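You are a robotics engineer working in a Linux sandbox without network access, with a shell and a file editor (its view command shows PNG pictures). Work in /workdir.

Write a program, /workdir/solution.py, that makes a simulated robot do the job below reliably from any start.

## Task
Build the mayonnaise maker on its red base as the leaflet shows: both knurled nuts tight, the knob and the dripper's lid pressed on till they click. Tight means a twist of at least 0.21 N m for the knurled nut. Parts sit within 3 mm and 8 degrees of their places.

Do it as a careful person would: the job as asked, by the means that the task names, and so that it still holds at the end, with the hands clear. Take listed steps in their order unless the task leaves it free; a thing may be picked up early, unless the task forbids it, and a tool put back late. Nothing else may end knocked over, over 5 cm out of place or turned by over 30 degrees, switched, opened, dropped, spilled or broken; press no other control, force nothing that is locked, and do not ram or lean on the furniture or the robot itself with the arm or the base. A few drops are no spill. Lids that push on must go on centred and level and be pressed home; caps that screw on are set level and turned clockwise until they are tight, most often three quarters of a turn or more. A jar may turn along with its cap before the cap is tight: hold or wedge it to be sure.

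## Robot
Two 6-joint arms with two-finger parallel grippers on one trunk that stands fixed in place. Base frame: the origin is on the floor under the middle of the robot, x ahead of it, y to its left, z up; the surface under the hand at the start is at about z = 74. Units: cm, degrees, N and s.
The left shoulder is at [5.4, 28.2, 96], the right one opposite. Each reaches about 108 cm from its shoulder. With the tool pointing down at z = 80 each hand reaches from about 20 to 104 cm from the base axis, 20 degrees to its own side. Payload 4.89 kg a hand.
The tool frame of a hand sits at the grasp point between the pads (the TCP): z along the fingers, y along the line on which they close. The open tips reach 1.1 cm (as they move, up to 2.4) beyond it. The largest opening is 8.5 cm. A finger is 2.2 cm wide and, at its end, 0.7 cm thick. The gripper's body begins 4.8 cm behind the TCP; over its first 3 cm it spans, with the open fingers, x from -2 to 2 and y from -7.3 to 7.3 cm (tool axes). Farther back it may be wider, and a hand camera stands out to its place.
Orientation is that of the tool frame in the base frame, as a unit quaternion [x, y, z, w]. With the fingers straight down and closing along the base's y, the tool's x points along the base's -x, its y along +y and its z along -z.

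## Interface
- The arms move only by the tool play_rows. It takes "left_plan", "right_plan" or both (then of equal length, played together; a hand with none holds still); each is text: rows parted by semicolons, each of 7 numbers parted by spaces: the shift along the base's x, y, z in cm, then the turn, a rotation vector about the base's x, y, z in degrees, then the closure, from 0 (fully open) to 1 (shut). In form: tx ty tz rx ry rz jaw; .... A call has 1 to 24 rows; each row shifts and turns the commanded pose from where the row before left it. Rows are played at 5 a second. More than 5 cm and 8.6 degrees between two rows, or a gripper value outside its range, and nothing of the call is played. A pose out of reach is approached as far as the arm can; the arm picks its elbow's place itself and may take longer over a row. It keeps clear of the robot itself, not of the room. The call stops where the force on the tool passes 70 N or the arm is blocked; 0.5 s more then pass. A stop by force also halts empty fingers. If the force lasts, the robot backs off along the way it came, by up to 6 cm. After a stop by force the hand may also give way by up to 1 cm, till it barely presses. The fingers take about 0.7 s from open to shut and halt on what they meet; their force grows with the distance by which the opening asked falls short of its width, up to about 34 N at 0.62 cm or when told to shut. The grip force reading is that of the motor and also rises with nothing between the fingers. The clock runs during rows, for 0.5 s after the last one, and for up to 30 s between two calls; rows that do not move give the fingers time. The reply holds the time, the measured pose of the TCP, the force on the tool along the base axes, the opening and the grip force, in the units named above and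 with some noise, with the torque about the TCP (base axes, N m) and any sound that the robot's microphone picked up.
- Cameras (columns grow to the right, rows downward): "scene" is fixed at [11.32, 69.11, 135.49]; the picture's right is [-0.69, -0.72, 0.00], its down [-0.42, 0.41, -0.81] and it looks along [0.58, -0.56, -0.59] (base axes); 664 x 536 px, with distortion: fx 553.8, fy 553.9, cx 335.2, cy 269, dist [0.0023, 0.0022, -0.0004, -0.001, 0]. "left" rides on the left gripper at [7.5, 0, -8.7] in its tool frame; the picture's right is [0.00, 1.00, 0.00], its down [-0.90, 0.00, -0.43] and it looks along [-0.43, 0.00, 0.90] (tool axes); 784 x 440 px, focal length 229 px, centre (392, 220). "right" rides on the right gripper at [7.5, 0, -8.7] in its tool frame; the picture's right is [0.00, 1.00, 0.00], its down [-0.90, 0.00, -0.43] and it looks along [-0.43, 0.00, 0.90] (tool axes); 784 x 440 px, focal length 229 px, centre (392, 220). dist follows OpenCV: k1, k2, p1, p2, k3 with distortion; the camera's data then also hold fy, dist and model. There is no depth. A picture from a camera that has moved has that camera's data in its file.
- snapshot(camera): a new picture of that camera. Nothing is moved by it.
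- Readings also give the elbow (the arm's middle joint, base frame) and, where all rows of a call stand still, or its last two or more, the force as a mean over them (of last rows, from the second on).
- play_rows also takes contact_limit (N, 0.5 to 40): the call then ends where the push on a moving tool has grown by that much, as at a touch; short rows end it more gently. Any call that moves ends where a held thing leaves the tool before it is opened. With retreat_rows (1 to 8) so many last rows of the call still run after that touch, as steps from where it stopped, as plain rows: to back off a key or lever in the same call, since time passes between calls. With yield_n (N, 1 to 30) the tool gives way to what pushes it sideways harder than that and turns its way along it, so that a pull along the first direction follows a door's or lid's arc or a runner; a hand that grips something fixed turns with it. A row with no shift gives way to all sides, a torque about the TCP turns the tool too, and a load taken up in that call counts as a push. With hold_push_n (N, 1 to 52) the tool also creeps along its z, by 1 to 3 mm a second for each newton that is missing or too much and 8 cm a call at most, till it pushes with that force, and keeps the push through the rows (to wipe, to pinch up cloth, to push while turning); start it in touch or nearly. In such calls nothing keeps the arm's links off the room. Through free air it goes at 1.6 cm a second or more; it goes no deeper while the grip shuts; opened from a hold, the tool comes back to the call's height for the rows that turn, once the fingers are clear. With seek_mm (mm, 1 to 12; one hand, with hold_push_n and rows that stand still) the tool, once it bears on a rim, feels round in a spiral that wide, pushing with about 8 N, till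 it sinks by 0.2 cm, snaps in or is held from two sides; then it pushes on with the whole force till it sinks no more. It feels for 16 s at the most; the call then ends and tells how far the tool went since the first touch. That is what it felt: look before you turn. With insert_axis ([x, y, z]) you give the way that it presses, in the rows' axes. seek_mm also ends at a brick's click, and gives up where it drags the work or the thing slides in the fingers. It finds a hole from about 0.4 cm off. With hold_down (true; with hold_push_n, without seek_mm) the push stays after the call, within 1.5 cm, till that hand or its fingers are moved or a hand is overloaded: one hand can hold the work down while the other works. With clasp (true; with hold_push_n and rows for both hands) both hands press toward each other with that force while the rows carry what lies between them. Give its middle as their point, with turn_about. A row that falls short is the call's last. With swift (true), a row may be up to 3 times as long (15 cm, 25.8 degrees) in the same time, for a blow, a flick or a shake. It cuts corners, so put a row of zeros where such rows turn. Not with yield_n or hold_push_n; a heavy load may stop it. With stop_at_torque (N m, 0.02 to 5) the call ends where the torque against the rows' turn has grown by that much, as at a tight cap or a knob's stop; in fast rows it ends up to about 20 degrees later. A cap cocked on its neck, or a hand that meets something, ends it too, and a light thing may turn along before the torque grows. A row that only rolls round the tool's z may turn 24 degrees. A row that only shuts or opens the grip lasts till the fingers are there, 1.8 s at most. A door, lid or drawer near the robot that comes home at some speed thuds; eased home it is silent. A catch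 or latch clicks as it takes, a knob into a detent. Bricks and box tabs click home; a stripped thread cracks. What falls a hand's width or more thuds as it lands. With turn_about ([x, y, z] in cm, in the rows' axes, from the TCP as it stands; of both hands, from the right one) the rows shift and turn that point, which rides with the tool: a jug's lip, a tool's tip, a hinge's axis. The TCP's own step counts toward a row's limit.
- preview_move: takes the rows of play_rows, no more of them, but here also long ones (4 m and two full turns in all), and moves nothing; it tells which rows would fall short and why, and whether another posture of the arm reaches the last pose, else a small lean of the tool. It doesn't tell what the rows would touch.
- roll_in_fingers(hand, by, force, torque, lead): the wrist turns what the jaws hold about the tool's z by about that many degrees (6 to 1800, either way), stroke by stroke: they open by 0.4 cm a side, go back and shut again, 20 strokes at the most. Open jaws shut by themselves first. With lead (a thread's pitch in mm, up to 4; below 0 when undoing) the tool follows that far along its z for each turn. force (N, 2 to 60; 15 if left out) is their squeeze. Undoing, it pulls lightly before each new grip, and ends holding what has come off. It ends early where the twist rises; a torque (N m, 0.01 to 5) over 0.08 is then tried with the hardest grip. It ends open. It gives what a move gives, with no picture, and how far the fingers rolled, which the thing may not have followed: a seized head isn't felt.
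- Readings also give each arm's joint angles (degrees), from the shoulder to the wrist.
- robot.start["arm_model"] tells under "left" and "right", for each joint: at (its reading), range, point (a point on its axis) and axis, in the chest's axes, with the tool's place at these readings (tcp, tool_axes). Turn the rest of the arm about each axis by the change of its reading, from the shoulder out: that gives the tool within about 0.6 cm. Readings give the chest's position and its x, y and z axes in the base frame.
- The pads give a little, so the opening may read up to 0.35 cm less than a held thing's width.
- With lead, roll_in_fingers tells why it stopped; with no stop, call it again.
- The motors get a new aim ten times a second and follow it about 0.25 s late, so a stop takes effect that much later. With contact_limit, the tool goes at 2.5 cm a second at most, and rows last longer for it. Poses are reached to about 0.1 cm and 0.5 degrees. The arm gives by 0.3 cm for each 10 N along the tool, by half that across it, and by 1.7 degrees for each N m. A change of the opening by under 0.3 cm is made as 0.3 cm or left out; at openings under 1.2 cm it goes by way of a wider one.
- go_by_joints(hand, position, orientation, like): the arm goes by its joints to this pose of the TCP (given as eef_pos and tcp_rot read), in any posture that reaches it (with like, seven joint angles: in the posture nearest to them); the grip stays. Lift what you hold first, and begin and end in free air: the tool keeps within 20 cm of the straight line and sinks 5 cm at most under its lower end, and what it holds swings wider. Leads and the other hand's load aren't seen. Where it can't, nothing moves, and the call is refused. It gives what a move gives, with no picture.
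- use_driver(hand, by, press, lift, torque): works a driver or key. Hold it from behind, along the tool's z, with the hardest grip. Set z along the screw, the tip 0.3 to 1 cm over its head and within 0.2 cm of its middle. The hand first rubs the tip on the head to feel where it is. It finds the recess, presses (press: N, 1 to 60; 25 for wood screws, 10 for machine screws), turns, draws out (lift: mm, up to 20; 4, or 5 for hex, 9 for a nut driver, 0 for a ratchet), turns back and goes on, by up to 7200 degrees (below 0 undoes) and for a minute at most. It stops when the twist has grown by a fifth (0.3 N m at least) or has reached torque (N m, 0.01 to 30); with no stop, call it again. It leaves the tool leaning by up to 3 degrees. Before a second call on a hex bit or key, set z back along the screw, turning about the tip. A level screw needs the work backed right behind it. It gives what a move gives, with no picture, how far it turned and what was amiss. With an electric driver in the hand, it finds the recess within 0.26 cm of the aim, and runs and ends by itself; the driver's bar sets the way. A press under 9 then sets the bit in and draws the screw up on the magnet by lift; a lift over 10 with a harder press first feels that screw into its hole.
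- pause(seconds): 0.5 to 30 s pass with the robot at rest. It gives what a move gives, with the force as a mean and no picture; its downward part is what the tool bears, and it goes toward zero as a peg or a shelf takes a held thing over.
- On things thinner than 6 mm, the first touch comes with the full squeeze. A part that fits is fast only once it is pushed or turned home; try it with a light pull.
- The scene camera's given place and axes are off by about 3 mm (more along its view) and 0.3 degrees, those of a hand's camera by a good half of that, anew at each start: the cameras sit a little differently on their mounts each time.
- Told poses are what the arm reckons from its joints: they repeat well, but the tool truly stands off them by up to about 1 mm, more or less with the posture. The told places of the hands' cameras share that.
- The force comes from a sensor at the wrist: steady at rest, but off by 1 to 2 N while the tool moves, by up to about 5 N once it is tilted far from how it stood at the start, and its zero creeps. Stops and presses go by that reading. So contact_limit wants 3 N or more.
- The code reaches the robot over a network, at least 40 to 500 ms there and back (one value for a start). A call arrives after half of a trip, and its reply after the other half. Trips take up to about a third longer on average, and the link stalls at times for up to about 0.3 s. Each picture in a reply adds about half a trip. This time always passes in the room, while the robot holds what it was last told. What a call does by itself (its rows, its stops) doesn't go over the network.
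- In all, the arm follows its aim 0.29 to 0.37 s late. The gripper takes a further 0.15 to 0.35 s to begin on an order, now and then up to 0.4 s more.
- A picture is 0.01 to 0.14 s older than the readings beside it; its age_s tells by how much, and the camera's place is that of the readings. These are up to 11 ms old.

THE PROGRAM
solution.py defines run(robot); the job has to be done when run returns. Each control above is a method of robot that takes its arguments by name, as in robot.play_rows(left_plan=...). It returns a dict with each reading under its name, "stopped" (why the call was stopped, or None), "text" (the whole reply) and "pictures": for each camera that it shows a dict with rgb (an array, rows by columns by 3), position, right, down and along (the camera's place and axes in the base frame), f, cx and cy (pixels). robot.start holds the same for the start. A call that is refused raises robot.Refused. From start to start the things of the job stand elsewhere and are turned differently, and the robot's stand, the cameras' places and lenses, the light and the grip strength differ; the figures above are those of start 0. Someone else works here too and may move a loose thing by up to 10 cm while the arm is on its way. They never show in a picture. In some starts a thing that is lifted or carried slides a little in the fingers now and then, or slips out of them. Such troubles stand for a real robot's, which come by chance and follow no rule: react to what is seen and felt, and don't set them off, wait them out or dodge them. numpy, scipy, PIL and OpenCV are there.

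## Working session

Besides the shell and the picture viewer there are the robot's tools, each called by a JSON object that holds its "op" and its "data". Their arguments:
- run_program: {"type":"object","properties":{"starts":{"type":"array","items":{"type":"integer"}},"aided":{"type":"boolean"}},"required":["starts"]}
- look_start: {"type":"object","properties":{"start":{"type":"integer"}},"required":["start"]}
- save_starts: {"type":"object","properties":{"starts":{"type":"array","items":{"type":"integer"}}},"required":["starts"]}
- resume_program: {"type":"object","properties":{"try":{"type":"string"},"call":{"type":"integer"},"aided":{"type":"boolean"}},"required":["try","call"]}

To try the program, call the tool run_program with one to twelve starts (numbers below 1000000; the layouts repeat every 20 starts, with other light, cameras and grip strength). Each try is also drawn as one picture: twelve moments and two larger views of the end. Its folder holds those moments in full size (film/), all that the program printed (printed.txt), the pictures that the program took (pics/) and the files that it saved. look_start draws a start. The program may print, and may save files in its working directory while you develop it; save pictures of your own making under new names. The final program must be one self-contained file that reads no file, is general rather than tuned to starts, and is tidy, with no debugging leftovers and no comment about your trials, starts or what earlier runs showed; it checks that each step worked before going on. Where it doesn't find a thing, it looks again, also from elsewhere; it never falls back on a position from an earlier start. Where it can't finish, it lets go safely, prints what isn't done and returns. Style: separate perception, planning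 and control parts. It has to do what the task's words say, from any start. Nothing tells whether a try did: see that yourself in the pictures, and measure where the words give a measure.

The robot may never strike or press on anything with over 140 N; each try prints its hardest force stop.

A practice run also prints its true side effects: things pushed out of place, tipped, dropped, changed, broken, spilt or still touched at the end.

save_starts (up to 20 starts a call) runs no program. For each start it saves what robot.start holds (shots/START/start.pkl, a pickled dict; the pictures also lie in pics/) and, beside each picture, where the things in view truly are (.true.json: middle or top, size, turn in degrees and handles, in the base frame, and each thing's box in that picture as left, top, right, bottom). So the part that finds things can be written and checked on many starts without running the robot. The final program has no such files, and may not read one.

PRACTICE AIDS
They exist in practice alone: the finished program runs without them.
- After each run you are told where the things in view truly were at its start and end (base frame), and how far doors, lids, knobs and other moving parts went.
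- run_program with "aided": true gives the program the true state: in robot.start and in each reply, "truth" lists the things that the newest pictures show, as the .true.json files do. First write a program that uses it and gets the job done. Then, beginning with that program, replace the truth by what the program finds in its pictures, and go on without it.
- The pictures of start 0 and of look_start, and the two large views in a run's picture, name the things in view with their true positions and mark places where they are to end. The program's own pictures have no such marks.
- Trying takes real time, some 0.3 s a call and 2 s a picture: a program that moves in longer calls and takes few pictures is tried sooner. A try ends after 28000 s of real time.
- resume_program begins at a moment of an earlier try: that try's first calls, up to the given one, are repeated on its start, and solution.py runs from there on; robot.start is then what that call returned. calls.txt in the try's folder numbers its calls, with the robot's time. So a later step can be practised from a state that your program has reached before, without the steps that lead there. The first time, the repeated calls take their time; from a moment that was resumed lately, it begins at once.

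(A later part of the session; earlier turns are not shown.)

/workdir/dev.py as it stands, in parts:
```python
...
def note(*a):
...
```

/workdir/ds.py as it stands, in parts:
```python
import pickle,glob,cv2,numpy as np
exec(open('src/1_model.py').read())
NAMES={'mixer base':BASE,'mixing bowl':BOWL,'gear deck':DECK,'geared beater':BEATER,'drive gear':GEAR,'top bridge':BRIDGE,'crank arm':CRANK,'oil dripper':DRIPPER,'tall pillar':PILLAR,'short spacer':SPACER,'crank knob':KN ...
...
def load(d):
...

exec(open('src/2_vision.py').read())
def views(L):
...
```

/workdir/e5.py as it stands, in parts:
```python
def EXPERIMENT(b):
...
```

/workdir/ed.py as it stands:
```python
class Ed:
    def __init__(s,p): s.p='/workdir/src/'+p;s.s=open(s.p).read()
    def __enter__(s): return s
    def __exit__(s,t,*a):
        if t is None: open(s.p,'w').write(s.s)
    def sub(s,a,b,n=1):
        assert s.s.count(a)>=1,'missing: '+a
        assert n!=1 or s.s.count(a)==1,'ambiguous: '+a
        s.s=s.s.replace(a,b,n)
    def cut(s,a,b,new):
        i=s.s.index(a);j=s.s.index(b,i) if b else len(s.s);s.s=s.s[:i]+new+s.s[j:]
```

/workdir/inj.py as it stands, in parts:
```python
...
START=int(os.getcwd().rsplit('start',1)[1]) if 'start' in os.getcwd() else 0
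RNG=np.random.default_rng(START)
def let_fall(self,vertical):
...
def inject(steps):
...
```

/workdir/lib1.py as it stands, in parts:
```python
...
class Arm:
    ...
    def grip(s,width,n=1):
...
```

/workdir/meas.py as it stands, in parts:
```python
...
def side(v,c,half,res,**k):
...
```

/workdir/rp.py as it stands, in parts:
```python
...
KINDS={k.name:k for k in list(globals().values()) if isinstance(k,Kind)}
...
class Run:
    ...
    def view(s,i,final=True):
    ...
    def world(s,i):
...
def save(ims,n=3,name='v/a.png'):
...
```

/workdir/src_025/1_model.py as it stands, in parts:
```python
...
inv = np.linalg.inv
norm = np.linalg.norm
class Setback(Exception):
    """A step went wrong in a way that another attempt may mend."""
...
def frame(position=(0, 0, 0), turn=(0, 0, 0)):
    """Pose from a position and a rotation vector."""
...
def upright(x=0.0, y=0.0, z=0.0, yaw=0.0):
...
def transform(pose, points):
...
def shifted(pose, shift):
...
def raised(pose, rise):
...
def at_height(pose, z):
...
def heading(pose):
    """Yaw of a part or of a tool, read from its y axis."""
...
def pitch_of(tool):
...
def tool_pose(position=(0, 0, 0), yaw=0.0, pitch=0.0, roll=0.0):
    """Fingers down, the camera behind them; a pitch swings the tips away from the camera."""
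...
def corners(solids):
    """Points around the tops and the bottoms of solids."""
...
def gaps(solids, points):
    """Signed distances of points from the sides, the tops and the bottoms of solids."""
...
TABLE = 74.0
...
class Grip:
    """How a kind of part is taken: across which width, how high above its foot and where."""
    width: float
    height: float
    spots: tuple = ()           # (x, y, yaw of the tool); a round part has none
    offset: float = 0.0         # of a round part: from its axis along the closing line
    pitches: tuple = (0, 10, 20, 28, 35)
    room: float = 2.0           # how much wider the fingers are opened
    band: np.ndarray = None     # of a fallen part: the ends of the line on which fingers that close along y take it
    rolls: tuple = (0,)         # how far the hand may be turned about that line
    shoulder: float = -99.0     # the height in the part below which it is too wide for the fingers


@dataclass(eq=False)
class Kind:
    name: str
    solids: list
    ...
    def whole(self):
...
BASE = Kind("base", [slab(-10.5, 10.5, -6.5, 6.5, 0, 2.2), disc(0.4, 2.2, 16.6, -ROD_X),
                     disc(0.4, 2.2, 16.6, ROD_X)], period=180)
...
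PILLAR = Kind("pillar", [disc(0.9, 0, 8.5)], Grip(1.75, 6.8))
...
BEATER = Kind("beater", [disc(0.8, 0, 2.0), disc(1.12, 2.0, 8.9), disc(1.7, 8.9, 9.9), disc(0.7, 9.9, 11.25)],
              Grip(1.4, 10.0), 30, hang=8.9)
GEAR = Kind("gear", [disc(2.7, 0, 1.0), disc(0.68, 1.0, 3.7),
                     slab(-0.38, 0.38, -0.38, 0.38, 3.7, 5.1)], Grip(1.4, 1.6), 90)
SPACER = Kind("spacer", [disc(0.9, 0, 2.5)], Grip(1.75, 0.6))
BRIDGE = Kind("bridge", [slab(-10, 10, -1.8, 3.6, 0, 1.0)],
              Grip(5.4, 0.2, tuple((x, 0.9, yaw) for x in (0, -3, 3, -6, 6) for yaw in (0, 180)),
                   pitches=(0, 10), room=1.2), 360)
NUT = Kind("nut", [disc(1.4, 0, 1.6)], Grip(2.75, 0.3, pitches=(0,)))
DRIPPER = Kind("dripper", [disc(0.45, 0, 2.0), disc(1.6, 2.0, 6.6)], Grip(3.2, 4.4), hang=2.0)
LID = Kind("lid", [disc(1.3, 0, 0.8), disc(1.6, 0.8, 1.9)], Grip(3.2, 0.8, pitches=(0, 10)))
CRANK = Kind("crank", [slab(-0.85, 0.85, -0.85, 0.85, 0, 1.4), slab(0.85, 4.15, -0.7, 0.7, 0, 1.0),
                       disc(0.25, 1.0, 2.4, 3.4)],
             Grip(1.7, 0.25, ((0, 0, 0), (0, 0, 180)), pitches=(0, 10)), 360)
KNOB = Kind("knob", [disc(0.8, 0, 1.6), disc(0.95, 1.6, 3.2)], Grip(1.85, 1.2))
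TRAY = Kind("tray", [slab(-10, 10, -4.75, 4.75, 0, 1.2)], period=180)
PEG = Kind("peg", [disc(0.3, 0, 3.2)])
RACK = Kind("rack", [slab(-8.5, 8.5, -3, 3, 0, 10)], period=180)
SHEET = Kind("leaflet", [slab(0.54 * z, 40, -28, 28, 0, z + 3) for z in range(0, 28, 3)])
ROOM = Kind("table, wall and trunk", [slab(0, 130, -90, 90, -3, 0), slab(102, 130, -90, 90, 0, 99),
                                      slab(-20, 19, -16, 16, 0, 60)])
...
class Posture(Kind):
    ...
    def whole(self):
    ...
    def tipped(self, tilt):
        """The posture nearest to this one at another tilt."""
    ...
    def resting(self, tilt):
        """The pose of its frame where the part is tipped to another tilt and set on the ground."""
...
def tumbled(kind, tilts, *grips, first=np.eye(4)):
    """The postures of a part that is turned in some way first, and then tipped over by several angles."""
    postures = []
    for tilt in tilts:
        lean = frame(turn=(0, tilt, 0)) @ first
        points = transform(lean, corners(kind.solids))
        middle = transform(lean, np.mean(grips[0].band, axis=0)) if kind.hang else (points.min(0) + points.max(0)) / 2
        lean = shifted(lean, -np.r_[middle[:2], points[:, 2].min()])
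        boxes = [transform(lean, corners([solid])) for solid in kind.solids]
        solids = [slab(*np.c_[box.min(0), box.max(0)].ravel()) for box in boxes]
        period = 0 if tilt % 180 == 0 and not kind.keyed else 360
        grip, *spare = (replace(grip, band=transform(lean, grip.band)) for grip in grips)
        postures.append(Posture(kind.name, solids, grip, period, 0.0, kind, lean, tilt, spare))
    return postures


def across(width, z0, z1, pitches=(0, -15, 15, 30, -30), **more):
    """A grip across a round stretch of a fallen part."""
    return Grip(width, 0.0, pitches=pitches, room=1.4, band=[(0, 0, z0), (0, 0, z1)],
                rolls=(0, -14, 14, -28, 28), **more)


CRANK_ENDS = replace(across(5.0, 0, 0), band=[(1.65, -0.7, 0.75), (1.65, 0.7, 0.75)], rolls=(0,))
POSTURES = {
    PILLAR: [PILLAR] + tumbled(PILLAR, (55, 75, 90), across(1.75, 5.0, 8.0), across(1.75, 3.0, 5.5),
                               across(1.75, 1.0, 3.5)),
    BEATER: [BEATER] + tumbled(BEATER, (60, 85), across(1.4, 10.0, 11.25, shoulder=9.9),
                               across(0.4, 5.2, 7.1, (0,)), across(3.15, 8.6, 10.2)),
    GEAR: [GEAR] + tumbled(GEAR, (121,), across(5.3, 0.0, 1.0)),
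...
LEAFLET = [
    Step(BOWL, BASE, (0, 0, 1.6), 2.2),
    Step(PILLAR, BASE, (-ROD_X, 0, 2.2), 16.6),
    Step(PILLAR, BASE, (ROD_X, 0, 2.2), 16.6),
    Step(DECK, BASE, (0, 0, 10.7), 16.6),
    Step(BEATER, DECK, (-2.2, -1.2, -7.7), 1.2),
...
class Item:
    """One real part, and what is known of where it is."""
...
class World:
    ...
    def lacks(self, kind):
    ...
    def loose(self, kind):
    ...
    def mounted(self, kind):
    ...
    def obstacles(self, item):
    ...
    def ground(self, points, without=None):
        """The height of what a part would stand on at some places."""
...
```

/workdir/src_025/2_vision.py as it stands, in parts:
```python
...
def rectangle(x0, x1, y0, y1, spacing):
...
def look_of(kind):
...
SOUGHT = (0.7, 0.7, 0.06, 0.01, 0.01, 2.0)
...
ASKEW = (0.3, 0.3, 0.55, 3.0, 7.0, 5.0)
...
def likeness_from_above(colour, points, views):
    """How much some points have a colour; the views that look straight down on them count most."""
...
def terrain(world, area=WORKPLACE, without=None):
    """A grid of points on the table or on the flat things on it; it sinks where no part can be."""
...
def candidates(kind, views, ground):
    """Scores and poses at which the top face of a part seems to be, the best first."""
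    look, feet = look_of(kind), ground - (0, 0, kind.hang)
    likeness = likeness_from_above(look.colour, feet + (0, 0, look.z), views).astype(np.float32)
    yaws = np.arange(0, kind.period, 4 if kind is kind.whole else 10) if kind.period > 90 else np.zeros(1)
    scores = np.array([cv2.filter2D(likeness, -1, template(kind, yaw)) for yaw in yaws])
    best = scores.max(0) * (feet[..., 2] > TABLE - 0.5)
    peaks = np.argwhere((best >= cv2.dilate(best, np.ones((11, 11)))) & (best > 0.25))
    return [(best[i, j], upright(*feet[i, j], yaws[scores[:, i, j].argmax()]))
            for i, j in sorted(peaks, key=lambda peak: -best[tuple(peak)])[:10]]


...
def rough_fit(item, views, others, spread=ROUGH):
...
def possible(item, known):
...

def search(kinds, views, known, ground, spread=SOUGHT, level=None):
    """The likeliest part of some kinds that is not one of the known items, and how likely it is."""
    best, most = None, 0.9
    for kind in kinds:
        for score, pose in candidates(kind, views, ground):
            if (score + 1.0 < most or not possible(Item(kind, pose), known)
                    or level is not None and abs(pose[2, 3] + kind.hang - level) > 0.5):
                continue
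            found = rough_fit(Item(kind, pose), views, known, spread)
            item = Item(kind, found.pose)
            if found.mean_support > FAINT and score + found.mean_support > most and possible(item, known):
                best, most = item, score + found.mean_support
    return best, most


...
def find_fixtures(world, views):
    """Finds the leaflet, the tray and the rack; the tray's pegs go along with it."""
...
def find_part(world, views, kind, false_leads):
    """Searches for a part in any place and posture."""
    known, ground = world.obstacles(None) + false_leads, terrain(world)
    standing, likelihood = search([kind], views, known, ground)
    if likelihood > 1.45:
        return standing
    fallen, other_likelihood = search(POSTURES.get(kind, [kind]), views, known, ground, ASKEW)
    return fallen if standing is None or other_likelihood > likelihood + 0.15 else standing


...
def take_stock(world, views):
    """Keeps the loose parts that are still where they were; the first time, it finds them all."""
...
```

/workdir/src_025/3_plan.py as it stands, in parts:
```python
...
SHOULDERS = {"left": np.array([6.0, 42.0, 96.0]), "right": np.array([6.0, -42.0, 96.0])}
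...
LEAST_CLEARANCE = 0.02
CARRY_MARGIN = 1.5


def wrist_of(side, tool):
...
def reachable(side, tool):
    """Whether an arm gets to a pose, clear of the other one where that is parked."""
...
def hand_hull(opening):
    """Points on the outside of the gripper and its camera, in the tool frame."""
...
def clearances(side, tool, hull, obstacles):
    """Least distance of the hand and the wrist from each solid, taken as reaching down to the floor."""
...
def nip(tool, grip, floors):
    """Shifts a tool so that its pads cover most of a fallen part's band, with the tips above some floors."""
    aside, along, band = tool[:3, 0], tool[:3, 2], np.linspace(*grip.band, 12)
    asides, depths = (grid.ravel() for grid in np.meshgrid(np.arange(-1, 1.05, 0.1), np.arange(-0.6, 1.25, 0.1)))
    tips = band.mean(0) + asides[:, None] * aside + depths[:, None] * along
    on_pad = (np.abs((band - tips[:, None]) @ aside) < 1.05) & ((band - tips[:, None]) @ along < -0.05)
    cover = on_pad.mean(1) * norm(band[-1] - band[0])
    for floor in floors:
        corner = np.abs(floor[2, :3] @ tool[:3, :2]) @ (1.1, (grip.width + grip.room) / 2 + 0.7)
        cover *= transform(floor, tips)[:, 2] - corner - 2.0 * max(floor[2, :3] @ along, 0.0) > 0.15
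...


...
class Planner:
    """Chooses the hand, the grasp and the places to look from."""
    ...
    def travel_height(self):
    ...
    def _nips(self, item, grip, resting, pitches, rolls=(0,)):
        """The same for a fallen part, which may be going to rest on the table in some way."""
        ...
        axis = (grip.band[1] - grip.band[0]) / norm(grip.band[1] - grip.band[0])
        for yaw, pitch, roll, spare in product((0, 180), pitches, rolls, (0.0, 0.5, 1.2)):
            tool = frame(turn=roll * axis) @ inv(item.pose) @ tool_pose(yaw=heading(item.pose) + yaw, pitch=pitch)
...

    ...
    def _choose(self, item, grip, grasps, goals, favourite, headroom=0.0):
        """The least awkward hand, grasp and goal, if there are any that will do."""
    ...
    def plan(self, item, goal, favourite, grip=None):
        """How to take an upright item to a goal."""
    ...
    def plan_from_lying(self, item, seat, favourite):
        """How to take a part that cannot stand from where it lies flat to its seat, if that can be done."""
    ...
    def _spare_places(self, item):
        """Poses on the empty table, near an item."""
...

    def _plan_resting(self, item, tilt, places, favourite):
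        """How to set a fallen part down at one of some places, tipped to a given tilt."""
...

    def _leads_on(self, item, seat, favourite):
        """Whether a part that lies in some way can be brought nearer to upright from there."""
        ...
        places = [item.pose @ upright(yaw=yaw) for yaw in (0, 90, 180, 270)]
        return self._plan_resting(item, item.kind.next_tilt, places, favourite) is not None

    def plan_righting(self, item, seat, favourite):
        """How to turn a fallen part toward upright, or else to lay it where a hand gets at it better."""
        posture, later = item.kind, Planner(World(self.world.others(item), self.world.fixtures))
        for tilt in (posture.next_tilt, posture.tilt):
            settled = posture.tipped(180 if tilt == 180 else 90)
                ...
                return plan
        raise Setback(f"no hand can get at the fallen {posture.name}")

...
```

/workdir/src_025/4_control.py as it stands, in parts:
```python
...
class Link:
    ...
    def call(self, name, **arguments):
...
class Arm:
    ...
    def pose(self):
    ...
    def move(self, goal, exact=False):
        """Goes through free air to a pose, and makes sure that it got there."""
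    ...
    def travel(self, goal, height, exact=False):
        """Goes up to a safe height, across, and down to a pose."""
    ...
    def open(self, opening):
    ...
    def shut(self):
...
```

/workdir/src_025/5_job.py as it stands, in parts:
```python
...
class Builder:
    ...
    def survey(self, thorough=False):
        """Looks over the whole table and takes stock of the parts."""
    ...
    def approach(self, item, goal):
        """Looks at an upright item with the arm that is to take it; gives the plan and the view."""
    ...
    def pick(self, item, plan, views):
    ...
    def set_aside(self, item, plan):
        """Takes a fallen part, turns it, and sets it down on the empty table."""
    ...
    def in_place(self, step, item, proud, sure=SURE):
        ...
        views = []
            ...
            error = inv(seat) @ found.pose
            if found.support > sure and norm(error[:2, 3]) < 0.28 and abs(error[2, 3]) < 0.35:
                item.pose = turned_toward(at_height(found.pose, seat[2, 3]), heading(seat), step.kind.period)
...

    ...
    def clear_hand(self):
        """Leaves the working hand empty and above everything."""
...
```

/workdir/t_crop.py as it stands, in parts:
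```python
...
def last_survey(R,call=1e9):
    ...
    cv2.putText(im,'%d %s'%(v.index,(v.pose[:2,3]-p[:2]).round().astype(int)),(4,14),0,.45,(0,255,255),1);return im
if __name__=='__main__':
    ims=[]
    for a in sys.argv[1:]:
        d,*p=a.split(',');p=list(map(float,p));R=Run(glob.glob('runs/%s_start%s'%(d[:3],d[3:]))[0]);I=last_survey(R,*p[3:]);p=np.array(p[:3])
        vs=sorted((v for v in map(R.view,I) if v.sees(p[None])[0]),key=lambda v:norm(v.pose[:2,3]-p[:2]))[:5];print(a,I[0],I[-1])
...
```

View /workdir/v/a.png

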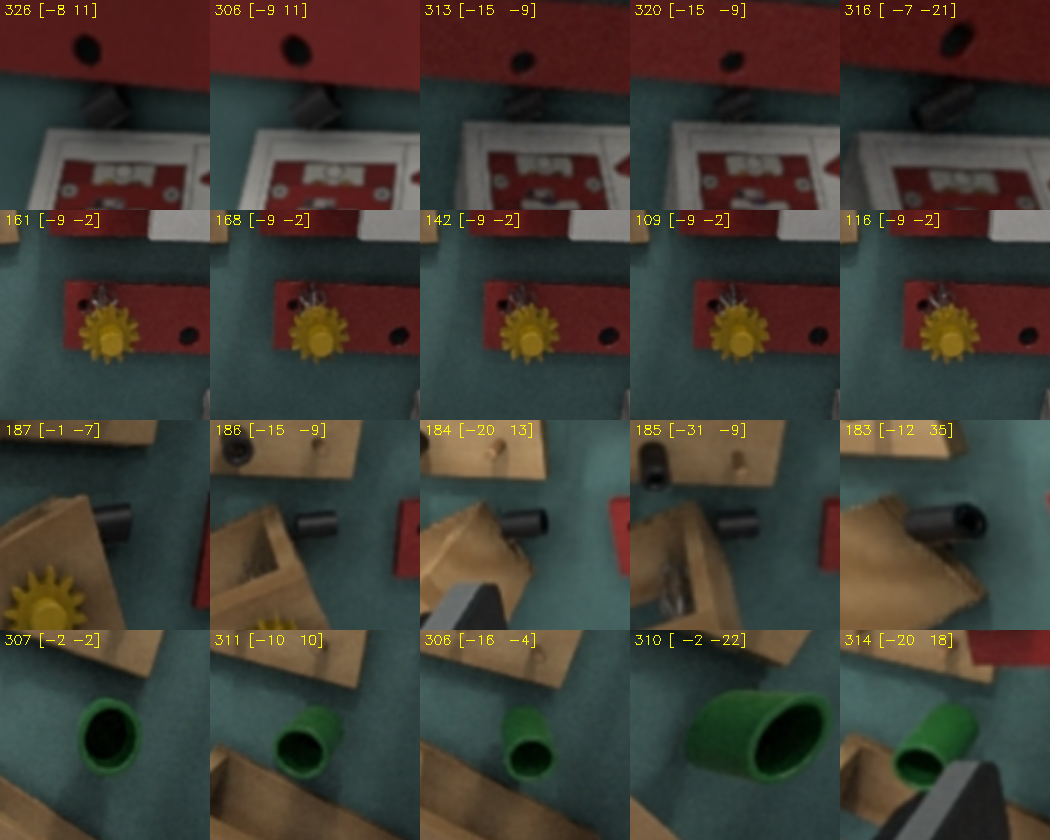

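```bash
cd /workdir && export OMP_NUM_THREADS=1 && cat > t_find.py <<'E'
"""offline search: run,kind,x,y[,call]  (world from the notes' last stock)"""
from t_crop import *
import re
def stock_world(R,I,kind,xy):
    w=R.world(I[-1]);vs=[R.view(i) for i in I]
    if not any(f.kind is SHEET for f in w.fixtures): find_fixtures(w,vs)
    take_stock(w,vs);w.items=[i for i in w.items if not(i.kind is kind and not i.mounted and norm(i.pose[:2,3]-xy)<2)]
    return w,vs
if __name__=='__main__':
  for a in sys.argv[1:]:
    d,kn,*p=a.split(',');p=list(map(float,p));R=Run(glob.glob('runs/%s_start%s'%(d[:3],d[3:]))[0]);I=last_survey(R,*p[2:])[-13:];k=KINDS[kn];xy=np.array(p[:2])
    w,vs=stock_world(R,I,k,xy);g=terrain(w);known=w.obstacles(None);t0=time.time()
    it=find_part(w,vs,k,[]);print(a,len(vs),'found',it and (getattr(it.kind,'tilt','U'),it.pose[:3,3]),'%.0fs'%(time.time()-t0))
    if os.environ.get('DBG'):
        for po in POSTURES.get(k,[k]):
            for n,(s,q) in enumerate(candidates(po,vs,g)):
                f=rough_fit(Item(po,q),vs,known,ASKEW);print('  ',getattr(po,'tilt','U'),n,'%.2f'%s,q[:3,3],round(heading(q)),possible(Item(po,q),known),np.array(f.shares),f.count,'<<<'*int(norm(q[:2,3]-xy)<2))
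        L=likeness_from_above(look_of(POSTURES[k][-1]).colour,g+(0,0,.9),vs);save([cv2.resize((np.clip(L,0,1)*255).astype(np.uint8)[::-1,::-1],None,fx=1.5,fy=1.5)[...,None].repeat(3,2)],1)
E
DBG=1 python3 t_find.py 02466,spacer,82.6,10.6
```

```text
02466,spacer,82.6,10.6 13 found (90, array([82.75, 10.08, 73.49])) 4s
   0 0 0.67 [62.4  18.8  86.03] 0 False [0.74 0.93] 95 
   0 1 0.64 [ 48.2 -17.6  74. ] 0 False [0.88 0.95] 59 
   0 2 0.40 [82.2 13.4 74. ] 0 True [0.19 0.36] 122 
   0 3 0.40 [74.8 10.8 74. ] 0 True [0.14 0.21] 75 
   0 4 0.37 [81.8  9.4 74. ] 0 True [0.09 0.29] 97 <<<
   0 5 0.37 [82.4 18.  74. ] 0 True [0.19 0.28] 100 
   0 6 0.37 [75.2 14.4 74. ] 0 True [0.07 0.26] 66 
   0 7 0.36 [ 57.8 -14.2  74. ] 0 True [0.32 0.23] 80 
   0 8 0.36 [ 72.  -13.2  74. ] 0 True [0.13 0.27] 83 
   0 9 0.33 [ 71.8 -18.6  74. ] 0 True [0.13 0.3 ] 89 
   90 0 0.64 [62.6  18.8  86.03] 90 False [0.12 0.93] 66 
   90 1 0.57 [ 48.2 -17.4  74. ] 90 False [0.32 0.27] 81 
   90 2 0.47 [83.  10.2 74. ] 170 True [0.44 0.5 ] 98 <<<
   90 3 0.46 [82.6 13.2 74. ] 10 True [0.36 0.22] 103 
   90 4 0.42 [75.  11.4 74. ] 90 True [0.26 0.38] 127 
   90 5 0.40 [75.2 14.8 74. ] 90 True [0.29 0.36] 131 
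   90 6 0.39 [83.  17.8 74. ] 170 True [0.25 0.29] 84 
   90 7 0.37 [ 57.8 -14.2  74. ] 90 True [0.36 0.35] 119 
   90 8 0.36 [ 72.2 -12.8  74. ] 90 True [0.11 0.24] 80 
   90 9 0.35 [74.2  3.4 74. ] 90 True [0.27 0.27] 126 
```

View /workdir/v/a.png

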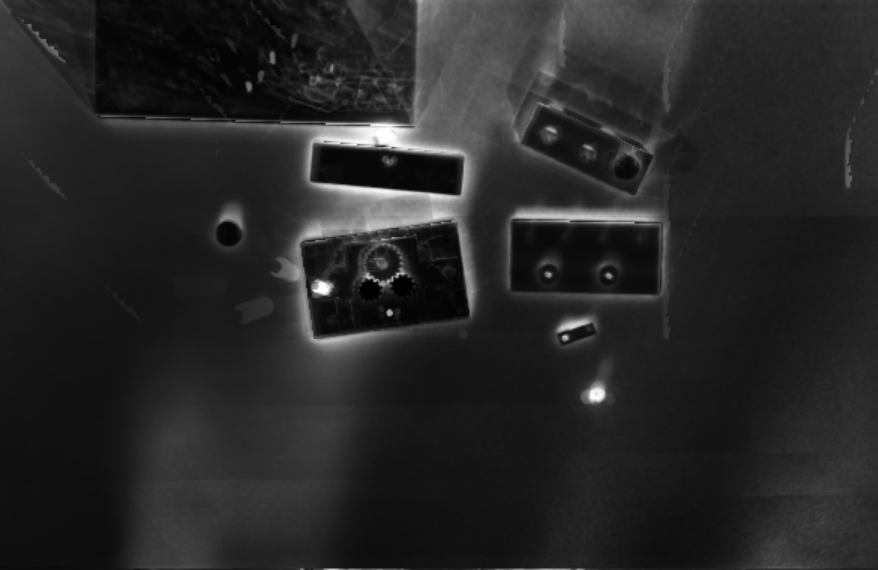

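```bash
cd /workdir && export OMP_NUM_THREADS=1 && cat > t_mc.py <<'E'
"""offline Monte Carlo: parts that have rolled against something; is there a plan?"""
from t_id import *
def worlds():
    out=[]
    for d in sorted(glob.glob('runs/025_*')):
        for c,S in Run(d).states.items(): out.append((d[-2:],S))
    return out
def job(seed):
    rng=np.random.default_rng(seed);kn=sys.argv[1].split(',');k=KINDS[kn[seed%len(kn)]]
    c=[(d,S) for d,S in W if LEAFLET[S['step']].kind is k];d,S=c[rng.integers(len(c))]
    w=World([Item(KINDS[n],np.array(p),m) for n,p,m in S['items']],[Item(KINDS[n],np.array(p)) for n,p in S['fix']])
    seat=w.seat(LEAFLET[S['step']]);it=min(w.loose(k),key=lambda i:norm(i.pose[:2,3]-seat[:2,3]));home=it.pose[:2,3].copy()
    it.kind=min((p for p in POSTURES[k] if p is not k),key=lambda p:abs(p.tilt-90));c=corners(it.kind.solids);lo,hi=c.min(0),c.max(0)
    ring=np.c_[rectangle(lo[0],hi[0],lo[1],hi[1],.3),np.zeros(len(rectangle(lo[0],hi[0],lo[1],hi[1],.3)))]
    O=[o for o in w.obstacles(it)+[Item(Kind('wall',ROOM.solids[1:]),upright(z=TABLE))] if o.kind is not PEG and o.pose[2,3]<TABLE+.5]
    def gap(p): 
        g=[gaps(o.kind.solids,transform(inv(o.pose)@p,ring))[0].min() for o in O];return min(g),O[int(np.argmin(g))].kind.name
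    for _ in range(200):
        s=home+(seat[:2,3]-home)*rng.uniform(0,1)*(rng.random()<.4)+rng.normal(0,4,2);yaw=rng.uniform(0,360);p=upright(*s,TABLE,yaw)
        if gap(p)[0]<.1: continue
        v=p[:3,1]*.15
        for n in range(200):
            if gap(shifted(p,v))[0]<.02: break
            p=shifted(p,v)
        else: continue
        if rng.random()<.6:
            for n in range(40):
                Q=[shifted(p,v*.5)@upright(yaw=t) for t in (3,-3,6,-6)];Q=[q for q in Q if gap(q)[0]>.02]
                if not Q: break
                p=Q[0]
        break
    it.pose=p;P=Planner(w);t0=time.time();what=gap(p)[1]
    try: pl=k.hang and P.plan_from_lying(it,seat,'left') or P.plan_righting(it,seat,'left');r='ok w%.1f'%pl.grip.width
    except Setback: r='NO'
    return seed,k.name,what,r,d,p[:2,3].round(1),round(heading(p)),time.time()-t0
W=worlds()
if __name__=='__main__':
    from collections import Counter;C=Counter();T=[]
    with mp.Pool(2) as p:
        for r in p.imap_unordered(job,range(int(sys.argv[2]))):
            C[r[1:4]]+=1;T.append(r[-1])
            if r[3]=='NO' and os.environ.get('V'): print(*r[:-1])
    for k in sorted({k[0] for k in C}): print(k,', '.join('%s %s:%d'%(a[1],a[2],n) for a,n in sorted(C.items()) if a[0]==k))
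    print('NO',sum(n for a,n in C.items() if a[2]=='NO'),'of',len(T),'time mean %.0f max %.0f'%(np.mean(T),max(T)))
E
timeout 570 python3 t_mc.py spacer,pillar,knob,nut,lid,crank,dripper,beater 64
```

```text
beater bridge ok w3.1:1, rack NO:4, rack ok w0.4:1, tray ok w0.4:1, tray ok w3.1:1
crank base NO:2, base ok w5.0:3, rack NO:1, tray NO:2
dripper rack ok w3.2:2, tray ok w3.2:3, wall NO:2, wall ok w3.2:1
knob base NO:1, tray NO:3, tray ok w1.9:4
lid base NO:3, base ok w3.2:1, leaflet NO:4
nut base NO:3, knob NO:2, tray ok w2.8:3
pillar base ok w1.8:1, crank ok w1.8:1, tray NO:1, tray ok w1.8:3, wall NO:2
spacer base NO:3, base ok w1.8:1, bridge ok w1.8:1, lid NO:1, rack NO:1, tray ok w1.8:1
NO 35 of 64 time mean 7 max 11
```

```bash
cd /workdir && export OMP_NUM_THREADS=1 && python3 - <<'E'
from ed import Ed
with Ed('1_model.py') as e:
    e.sub('''    band: np.ndarray = None     # of a fallen part: the ends of the line on which fingers that close along y take it
''','''    band: np.ndarray = None     # of a fallen part: the ends of the line on which the pads take it
    yaw: float = 0.0            # how the closing line is turned from the y axis of the posture
''')
    e.sub('''        grip, *spare = (replace(grip, band=transform(lean, grip.band)) for grip in grips)
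''','''        grip, *spare = (replace(grip, band=transform(lean, grip.band)) for grip in grips
                        if grip.yaw == 0 or abs(tilt - 90) < 10)
''')
    e.cut('CRANK_ENDS = ','@dataclass(eq=False)\nclass Step','''def endwise(z0, z1, radius, first=np.eye(4)):
    """Grips on the two ends of a part that lies on its side: in the middle, and toward either side."""
    return [Grip(z1 - z0, 0.0, pitches=(0, -15, 15, 30, -30), room=1.2, yaw=90.0,
                 band=transform(inv(first), [(x, y, (z0 + z1) / 2) for x in (-radius, radius)]))
            for y in (0.0, -0.55, 0.55)]


def crank_postures(yaw):
    first = upright(yaw=yaw)
    return tumbled(CRANK, (60, 90), CRANK_ENDS, endwise(0.0, 1.4, 0.85, first)[0], first=first)


CRANK_ENDS = replace(across(5.0, 0, 0), band=[(1.65, -0.7, 0.75), (1.65, 0.7, 0.75)], rolls=(0,))
POSTURES = {
    PILLAR: [PILLAR] + tumbled(PILLAR, (55, 75, 90), across(1.75, 5.0, 8.0), across(1.75, 3.0, 5.5),
                               across(1.75, 1.0, 3.5)),
    BEATER: [BEATER] + tumbled(BEATER, (60, 85), across(1.4, 10.0, 11.25, shoulder=9.9),
                               across(0.4, 5.2, 7.1, (0,)), across(3.15, 8.6, 10.2)),
    GEAR: [GEAR] + tumbled(GEAR, (121,), across(5.3, 0.0, 1.0)),
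    SPACER: tumbled(SPACER, (0, 90), across(1.75, 0.2, 2.4), *endwise(0.0, 2.5, 0.9)),
    NUT: tumbled(NUT, (0, 45, 90, 135, 180), across(2.75, 0.5, 1.6), *endwise(0.0, 1.6, 0.8)),
    DRIPPER: [DRIPPER] + tumbled(DRIPPER, (60, 90, 180), across(3.2, 4.4, 6.5), across(3.2, 2.2, 4.4),
                                 *endwise(0.0, 6.6, 0.45)),
    LID: tumbled(LID, (0, 60, 90, 135, 180), across(3.2, 0.8, 1.9), *endwise(0.0, 1.9, 1.1)),
    CRANK: [CRANK] + crank_postures(90) + crank_postures(-90)
    + tumbled(CRANK, (180,), CRANK_ENDS, first=upright(yaw=90) @ frame(turn=(0, 14, 0))),
    KNOB: tumbled(KNOB, (0, 87, 180), across(1.85, 1.9, 3.0), *endwise(0.0, 3.2, 0.6)),
}


''')
with Ed('3_plan.py') as e:
    e.sub('product((0, 180), pitches, rolls, (0.0, 0.5, 1.2))','product((grip.yaw, grip.yaw + 180), pitches, rolls, (0.0, 0.5, 1.0, 1.4))')
with Ed('2_vision.py') as e:
    e.sub('''    look, feet = look_of(kind), ground - (0, 0, kind.hang)
''','''    look, feet = look_of(kind), ground - (ground[..., 2:] > TABLE + 5) * (0, 0, kind.hang)
''')
    e.sub('''def search(kinds, views, known, ground, spread=SOUGHT, level=None):
    """The likeliest part of some kinds that is not one of the known items, and how likely it is."""
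    best, most = None, 0.9
''','''def search(kinds, views, known, ground, spread=SOUGHT, level=None, least=0.9):
    """The likeliest part of some kinds that is not one of the known items, and how likely it is."""
    best, most = None, least
''')
    e.sub('''search([kind], views, known, ground)
''','''search([kind], views, known, ground, least=0.75)
''')
    e.sub('''views, known, ground, ASKEW)
''','''views, known, ground, ASKEW, least=0.75)
''')
E
V=1 timeout 570 python3 t_mc.py spacer,pillar,knob,nut,lid,crank,dripper,beater 64
```

```text
1 pillar wall NO 75 [100.9 -32.1] -90
7 beater rack NO 81 [92.2  2.1] 94
15 beater rack NO 81 [87.4  4.4] -27
16 spacer lid NO 76 [71.2 17.4] 8
20 lid leaflet NO 80 [82.7 16.7] -133
22 dripper wall NO 79 [ 98.7 -16.9] -108
33 pillar tray NO 80 [ 74.3 -15.3] 75
39 beater rack NO 81 [92.6 -5. ] 137
42 knob tray NO 71 [65.4 -0.9] -92
44 lid leaflet NO 77 [81.5 37.5] -42
47 beater rack NO 71 [83.8 -3.9] 174
48 spacer rack NO 71 [81.3 -4.5] 176
51 nut base NO 74 [60.4 -0.7] 78
52 lid leaflet NO 81 [82.6 21.6] -129
57 pillar wall NO 70 [101.  -47.5] -92
61 crank base NO 75 [52.2 13.4] -1
beater bridge ok w3.1:1, rack NO:4, rack ok w0.4:1, tray ok w0.4:1, tray ok w3.1:1
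crank base NO:1, base ok w1.4:2, base ok w5.0:2, rack ok w1.4:1, tray ok w1.4:2
dripper rack ok w3.2:1, rack ok w6.6:1, tray ok w3.2:3, wall NO:1, wall ok w3.2:1, wall ok w6.6:1
knob base ok w3.2:1, tray NO:1, tray ok w1.9:3, tray ok w3.2:3
lid base ok w1.9:3, base ok w3.2:1, leaflet NO:3, leaflet ok w1.9:1
nut base NO:1, base ok w1.6:2, knob ok w1.6:2, tray ok w2.8:3
pillar base ok w1.8:1, crank ok w1.8:1, tray NO:1, tray ok w1.8:3, wall NO:2
spacer base ok w1.8:1, base ok w2.5:3, bridge ok w1.8:1, lid NO:1, rack NO:1, tray ok w2.5:1
NO 16 of 64 time mean 8 max 15
```

```bash
cd /workdir && export OMP_NUM_THREADS=1 && python3 - <<'E'
from ed import Ed
with Ed('1_model.py') as e:
    e.sub('def across(width, z0, z1, pitches=(0, -15, 15, 30, -30), **more):','''SLANTS = (0, -15, 15, -30, 30, -45)


def across(width, z0, z1, pitches=SLANTS, **more):''')
    e.sub('rolls=(0, -14, 14, -28, 28), **more)','rolls=(0, -14, 14, -28, 28, -42, 42), **more)')
    e.sub('pitches=(0, -15, 15, 30, -30), room=1.2','pitches=SLANTS, room=1.2')
E
cat >> t_mc.py <<'E'
def why(it,w):
    P=Planner(w);out=[];O=w.obstacles(it);names=[o.kind.name for o in O+[Item(ROOM,None)] for _ in o.kind.solids]
    for g in [it.kind.grip]+it.kind.spare_grips:
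        hull=hand_hull(g.width+g.room)
        for gr,c in P._nips(it,g,it.kind.resting(it.kind.tilt),g.pitches,g.rolls):
            tool=it.pose@gr
            for s in SHOULDERS:
                if reachable(s,tool): r=clearances(s,tool,hull,O);out.append((-r.min(),'[%s w%s p%.0f r%.0f %s %.2f lift %d]'%(s[0],g.width,pitch_of(tool),np.degrees(np.arcsin(tool[2,1])),names[r.argmin()],r.min(),reachable(s,raised(tool,19)))))
    return ' '.join(s for _,s in sorted(out)[:2])
E
python3 - <<'E'
s=open('/workdir/t_mc.py').read();i=s.index('def why');w=s[i:];s=s[:i].replace('W=worlds()',w+'W=worlds()').replace("r='NO'","r='NO';d+=' '+why(it,w)");open('/workdir/t_mc.py','w').write(s)
E
V=1 timeout 570 python3 t_mc.py spacer,pillar,knob,nut,lid,crank,dripper,beater 64
```

```text
1 pillar wall NO 75 [r w1.75 p0 r-14 table, wall and trunk -3.01 lift 0] [r w1.75 p0 r14 table, wall and trunk -3.01 lift 0] [100.9 -32.1] -90
7 beater rack NO 81 [l w1.4 p-0 r14 rack -2.79 lift 0] [l w1.4 p0 r-14 rack -2.79 lift 0] [92.2  2.1] 94
15 beater rack NO 81 [l w0.4 p0 r-0 rack -0.71 lift 1] [l w0.4 p0 r-0 rack -0.71 lift 1] [87.4  4.4] -27
20 lid leaflet NO 80 [l w1.9 p-45 r0 leaflet -0.03 lift 1] [l w1.9 p0 r-0 leaflet -0.13 lift 1] [82.7 16.7] -133
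33 pillar tray NO 80 [r w1.75 p-15 r-14 tray -0.09 lift 1] [r w1.75 p15 r14 tray -0.09 lift 1] [ 74.3 -15.3] 75
39 beater rack NO 81 [r w0.4 p1 r-28 rack -0.37 lift 1] [r w0.4 p2 r-42 rack -0.51 lift 1] [92.6 -5. ] 137
42 knob tray NO 71 [l w1.85 p15 r-14 tray -0.08 lift 1] [r w1.85 p15 r-14 tray -0.08 lift 1] [65.4 -0.9] -92
44 lid leaflet NO 77 [l w1.9 p0 r-0 leaflet -0.18 lift 1] [l w1.9 p0 r-0 leaflet -0.22 lift 1] [81.5 37.5] -42
47 beater rack NO 71 [r w0.4 p0 r-0 rack 0.41 lift 0] [r w0.4 p0 r-0 rack -0.09 lift 0] [83.8 -3.9] 174
48 spacer rack NO 71 [l w2.5 p30 r-0 rack -0.07 lift 1] [l w2.5 p-30 r-0 rack -0.07 lift 1] [81.3 -4.5] 176
51 nut base NO 74 [l w2.75 p-45 r-14 base -0.04 lift 1] [r w2.75 p-45 r-14 base -0.04 lift 1] [60.4 -0.7] 78
57 pillar wall NO 70 [r w1.75 p-15 r14 table, wall and trunk -3.02 lift 0] [r w1.75 p15 r-14 table, wall and trunk -3.02 lift 0] [101.  -47.5] -92
beater bridge ok w3.1:1, rack NO:4, rack ok w0.4:1, tray ok w0.4:1, tray ok w3.1:1
crank base ok w1.4:2, base ok w5.0:3, rack ok w1.4:1, tray ok w1.4:2
dripper rack ok w3.2:1, rack ok w6.6:1, tray ok w3.2:3, wall ok w3.2:2, wall ok w6.6:1
knob base ok w3.2:1, tray NO:1, tray ok w1.9:3, tray ok w3.2:3
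lid base ok w1.9:3, base ok w3.2:1, leaflet NO:2, leaflet ok w1.9:2
nut base NO:1, base ok w1.6:2, knob ok w1.6:2, tray ok w2.8:3
pillar base ok w1.8:1, crank ok w1.8:1, tray NO:1, tray ok w1.8:3, wall NO:2
spacer base ok w1.8:1, base ok w2.5:3, bridge ok w1.8:1, lid ok w2.5:1, rack NO:1, tray ok w2.5:1
NO 12 of 64 time mean 8 max 15
```

```bash
cd /workdir && export OMP_NUM_THREADS=1 && python3 - <<'E'
from ed import Ed
with Ed('1_model.py') as e:
    e.sub('across(0.4, 5.2, 7.1, (0,))','across(0.4, 5.2, 7.1, (0, -15, 15))')
with Ed('3_plan.py') as e:
    e.cut('    def _plan_resting(','    def _leads_on(','''    def _plan_resting(self, item, tilt, grips, places, favourite):
        """How to set a fallen part down at one of some places, tipped to a given tilt."""
        posture, plans = item.kind, []
        resting, turning = posture.resting(tilt), abs(tilt - posture.tilt) > 30
        for grip, spin in product(grips, range(0, 180, 30) if posture.period == 0 else (0,)):
            pitches = (-60, -55, -40, -20, 0, 15, 29, 36) if turning else grip.pitches
            rolls = (0,) if turning or posture.period == 0 else grip.rolls
            nips = self._nips(replace(item, pose=item.pose @ upright(yaw=spin)), grip, resting, pitches, rolls)
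            plans.append(self._choose(item, grip, [(upright(yaw=spin) @ grasp, cost) for grasp, cost in nips],
                                      [place @ resting @ upright(yaw=-spin) for place in places], favourite,
                                      posture.whole.height * turning))
        return min(filter(None, plans), key=lambda plan: plan.cost, default=None)

''')
    e.sub('self._plan_resting(item, item.kind.next_tilt, places, favourite)','self._plan_resting(item, item.kind.next_tilt, [item.kind.grip], places, favourite)')
    e.cut('        for tilt in (posture.next_tilt, posture.tilt):','        raise Setback(f"no hand can get at the fallen','''        grips = [posture.grip] + posture.spare_grips
        for tilt, choices in ((posture.next_tilt, [grips[:1]]),
                              (posture.tilt, [grips, [replace(grip, room=NARROW_ROOM) for grip in grips]])):
            settled = posture.tipped(180 if tilt == 180 else 90)
            places = [place for place in self._spare_places(item)
                      if tilt < 40 or later._leads_on(Item(settled, place), seat, favourite)]
            for choice in choices:
                if plan := self._plan_resting(item, tilt, choice, places, favourite):
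                    return plan
''')
    e.sub('CARRY_MARGIN = 1.5\n','CARRY_MARGIN = 1.5\nNARROW_ROOM = 0.7               # how much wider than a part the fingers are opened in a tight corner\n')
E
V=1 timeout 570 python3 t_mc.py spacer,pillar,knob,nut,lid,crank,dripper,beater 64
```

```text
1 pillar wall NO 75 [r w1.75 p0 r-14 table, wall and trunk -3.01 lift 0] [r w1.75 p0 r14 table, wall and trunk -3.01 lift 0] [100.9 -32.1] -90
7 beater rack NO 81 [l w1.4 p-0 r14 rack -2.79 lift 0] [l w1.4 p0 r-14 rack -2.79 lift 0] [92.2  2.1] 94
33 pillar tray NO 80 [r w1.75 p-15 r-14 tray -0.09 lift 1] [r w1.75 p15 r14 tray -0.09 lift 1] [ 74.3 -15.3] 75
39 beater rack NO 81 [r w0.4 p17 r-42 table, wall and trunk -0.04 lift 1] [r w0.4 p1 r-28 rack -0.37 lift 1] [92.6 -5. ] 137
42 knob tray NO 71 [l w1.85 p15 r-14 tray -0.08 lift 1] [r w1.85 p15 r-14 tray -0.08 lift 1] [65.4 -0.9] -92
44 lid leaflet NO 77 [l w1.9 p0 r-0 leaflet -0.18 lift 1] [l w1.9 p0 r-0 leaflet -0.22 lift 1] [81.5 37.5] -42
47 beater rack NO 71 [r w0.4 p0 r-0 rack 0.41 lift 0] [r w0.4 p0 r-0 rack -0.09 lift 0] [83.8 -3.9] 174
48 spacer rack NO 71 [l w2.5 p30 r-0 rack -0.07 lift 1] [l w2.5 p-30 r-0 rack -0.07 lift 1] [81.3 -4.5] 176
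51 nut base NO 74 [l w2.75 p-45 r-14 base -0.04 lift 1] [r w2.75 p-45 r-14 base -0.04 lift 1] [60.4 -0.7] 78
57 pillar wall NO 70 [r w1.75 p-15 r14 table, wall and trunk -3.02 lift 0] [r w1.75 p15 r-14 table, wall and trunk -3.02 lift 0] [101.  -47.5] -92
beater bridge ok w1.4:1, rack NO:3, rack ok w0.4:2, tray ok w1.4:2
crank base ok w1.4:2, base ok w5.0:3, rack ok w1.4:1, tray ok w1.4:2
dripper rack ok w3.2:1, rack ok w6.6:1, tray ok w3.2:3, wall ok w3.2:2, wall ok w6.6:1
knob base ok w3.2:1, tray NO:1, tray ok w1.9:3, tray ok w3.2:3
lid base ok w1.9:3, base ok w3.2:1, leaflet NO:1, leaflet ok w1.9:3
nut base NO:1, base ok w1.6:2, knob ok w1.6:2, tray ok w2.8:3
pillar base ok w1.8:1, crank ok w1.8:1, tray NO:1, tray ok w1.8:3, wall NO:2
spacer base ok w1.8:1, base ok w2.5:3, bridge ok w1.8:1, lid ok w2.5:1, rack NO:1, tray ok w2.5:1
NO 10 of 64 time mean 9 max 16
```

```bash
cd /workdir && export OMP_NUM_THREADS=1 && python3 - <<'E'
from ed import Ed
with Ed('1_model.py') as e:
    e.sub('''    shoulder: float = -99.0 ''','''    bite: float = 0.05          # how far the tips reach past it, at the least
    shoulder: float = -99.0 ''')
    e.sub('''the part below which it is too wide for the fingers
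''','''the part below which it is too wide for the fingers

    def cramped(self):
        """The same grip with the least room that will do."""
        return replace(self, room=0.7, bite=-0.15 * min(self.width, 2.0))
''')
with Ed('3_plan.py') as e:
    e.sub('NARROW_ROOM = 0.7               # how much wider than a part the fingers are opened in a tight corner\n','')
    e.sub('''        for tilt, choices in ((posture.next_tilt, [grips[:1]]),
                              (posture.tilt, [grips, [replace(grip, room=NARROW_ROOM) for grip in grips]])):
''','''        cramped = [grip.cramped() for grip in grips]
        for tilt, choices in ((posture.next_tilt, [grips[:1]]), (posture.tilt, [grips, cramped])):
''')
    e.sub('@ along < -0.05)','@ along < -grip.bite)')
    e.sub('(0.0, 0.5, 1.0, 1.4)','(0.0, 0.5, 0.8, 1.1, 1.4)')
E
V=1 timeout 590 python3 t_mc.py spacer,pillar,knob,nut,lid,crank,dripper,beater 64
```

```text
1 pillar wall NO 75 [r w1.75 p0 r-14 table, wall and trunk -3.01 lift 0] [r w1.75 p0 r14 table, wall and trunk -3.01 lift 0] [100.9 -32.1] -90
7 beater rack NO 81 [l w1.4 p-0 r14 rack -2.79 lift 0] [l w1.4 p0 r-14 rack -2.79 lift 0] [92.2  2.1] 94
33 pillar tray NO 80 [r w1.75 p-15 r-14 tray -0.09 lift 1] [r w1.75 p15 r14 tray -0.09 lift 1] [ 74.3 -15.3] 75
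39 beater rack NO 81 [r w0.4 p17 r-42 table, wall and trunk -0.04 lift 1] [r w0.4 p1 r-28 rack -0.37 lift 1] [92.6 -5. ] 137
47 beater rack NO 71 [r w0.4 p0 r-0 rack 0.51 lift 0] [r w0.4 p0 r-0 rack 0.21 lift 0] [83.8 -3.9] 174
48 spacer rack NO 71 [l w2.5 p-30 r-0 gear -0.05 lift 1] [l w2.5 p30 r-0 gear -0.05 lift 1] [81.3 -4.5] 176
57 pillar wall NO 70 [r w1.75 p-15 r14 table, wall and trunk -3.02 lift 0] [r w1.75 p15 r-14 table, wall and trunk -3.02 lift 0] [101.  -47.5] -92
beater bridge ok w1.4:1, rack NO:3, rack ok w0.4:2, tray ok w1.4:2
crank base ok w1.4:2, base ok w5.0:3, rack ok w1.4:1, tray ok w1.4:2
dripper rack ok w3.2:1, rack ok w6.6:1, tray ok w3.2:3, wall ok w3.2:2, wall ok w6.6:1
knob base ok w3.2:1, tray ok w1.9:4, tray ok w3.2:3
lid base ok w1.9:3, base ok w3.2:1, leaflet ok w1.9:3, leaflet ok w3.2:1
nut base ok w1.6:2, base ok w2.8:1, knob ok w1.6:2, tray ok w2.8:3
pillar base ok w1.8:1, crank ok w1.8:1, tray NO:1, tray ok w1.8:3, wall NO:2
spacer base ok w1.8:1, base ok w2.5:3, bridge ok w1.8:1, lid ok w2.5:1, rack NO:1, tray ok w2.5:1
NO 7 of 64 time mean 10 max 18
```

```bash
cd /workdir && export OMP_NUM_THREADS=1 && python3 - <<'E'
from ed import Ed
with Ed('3_plan.py') as e:
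    e.sub('(0.0, 0.5, 0.8, 1.1, 1.4)','(0.0, 0.3, 0.6, 0.85, 1.1, 1.4)')
with Ed('5_job.py') as e:
    e.sub('norm(error[:2, 3]) < 0.28 and','norm(error[:2, 3]) < 0.38 and')
E
cat >> inj.py <<'E'
def fall_near(self):
    a=self.arm;w=self.world;it=self.load.item;O=[o for o in w.obstacles(it) if o.kind in(TRAY,BASE,BRIDGE,RACK,SHEET) and o.pose[2,3]<TABLE+.5];hull=hand_hull(it.kind.grip.width+1.5)
    for _ in range(3000):
        o=O[RNG.integers(len(O))];s=o.kind.solids[0];k=0 if o.kind is SHEET else RNG.integers(4)
        n=np.array([(-1,0),(1,0),(0,1),(0,-1)][k],float);t=n[::-1];d=3.0+1.5*(o.kind is RACK)
        p=transform(o.pose,np.r_[np.array(s[:2])+n*(np.array(s[2:4])+d)+t*np.array(s[2:4])*RNG.uniform(-.8,.8),0]);out=o.pose[:3,:2]@n
        if min(gaps(q.kind.solids,transform(inv(q.pose),p))[0].min() for q in w.obstacles(it) if q is not o)<2.2+it.kind.height/3: continue
        yaw=np.degrees(np.arctan2(out[1],out[0]))+RNG.choice([90,-90])+RNG.normal(0,10);pitch=RNG.choice([-55,36])
        tool=tool_pose((0,0,0),yaw,pitch);part=tool@self.load.hold;mid=transform(part,(0,0,it.kind.height/2));low=transform(part,corners(it.kind.solids))[:,2].min()
        tool=shifted(tool,np.r_[p[:2]-mid[:2],TABLE+RNG.uniform(1.5,4)-low]);end=shifted(tool,-out*1.6)
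        if all(reachable(a.side,q) and clearances(a.side,q,hull,w.obstacles(it)).min()>.5 for q in(tool,end,raised(tool,20))): break
    else: return let_fall(self,False)
    a.move(raised(a.pose,3));a.travel(tool,max(a.pose[2,3],tool[2,3]+19))
    a.closure=max(0,1-(self.load.plan.grip.width+1.5)/8.5);self.link.call('play_rows',**{a.side+'_plan':';'.join(['%.2f %.2f 0 0 0 0 %.2f'%(*(-out[:2]*.4),a.closure)]*4)})
    a.move(at_height(a.pose,self.planner.travel_height()));a.shut();note('INJECTED DROP',it.kind.name,'near',o.kind.name,p);return it.kind.name+'@'+o.kind.name
def corner_test(b):
    b.survey();kinds=[SPACER,KNOB,PILLAR,LID,NUT,CRANK,SPACER,PILLAR];k0=START%8
    for kind in (kinds[k0:]+kinds[:k0])[:6]:
        note('=====',kind.name);seat=upright(*b.world.mounted(BASE).pose[:2,3],90);log=[]
        try:
            it=next(i for i in b.world.loose(kind)[::-1] if not i.fallen);b.pick(it,*b.approach(it,seat));log.append(fall_near(b))
        except (Setback,StopIteration) as e: log+=[kind.name,'PICK',str(e)[:40]]
        for attempt in range(3):
            try:
                b.clear_hand();b.survey(thorough=attempt>0)
                if b.world.lacks(kind): raise Setback('not found')
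                it=max(b.world.loose(kind),key=lambda i:i.fallen);log.append(getattr(it.kind,'tilt','U'))
                for _ in range(5):
                    if not it.fallen: break
                    p=b.planner.plan_righting(it,seat,b.arm.side);log.append('(w%.1f r%.1f)'%(p.grip.width,p.grip.room));b.set_aside(it,p);log.append(getattr(it.kind,'tilt','U'))
                else: log.append('GAVE UP')
                break
            except Setback as e: log.append('!'+str(e)[-42:])
        print(*log)
E
cat > e7.py <<'E'
if START%3: EXPERIMENT=corner_test
else: inject([int(RNG.choice([4,5])),12,int(RNG.choice([7,8])),int(RNG.choice([13,14,15]))])
E
./build.sh inj.py e7.py
```

```text
2115 solution.py
```

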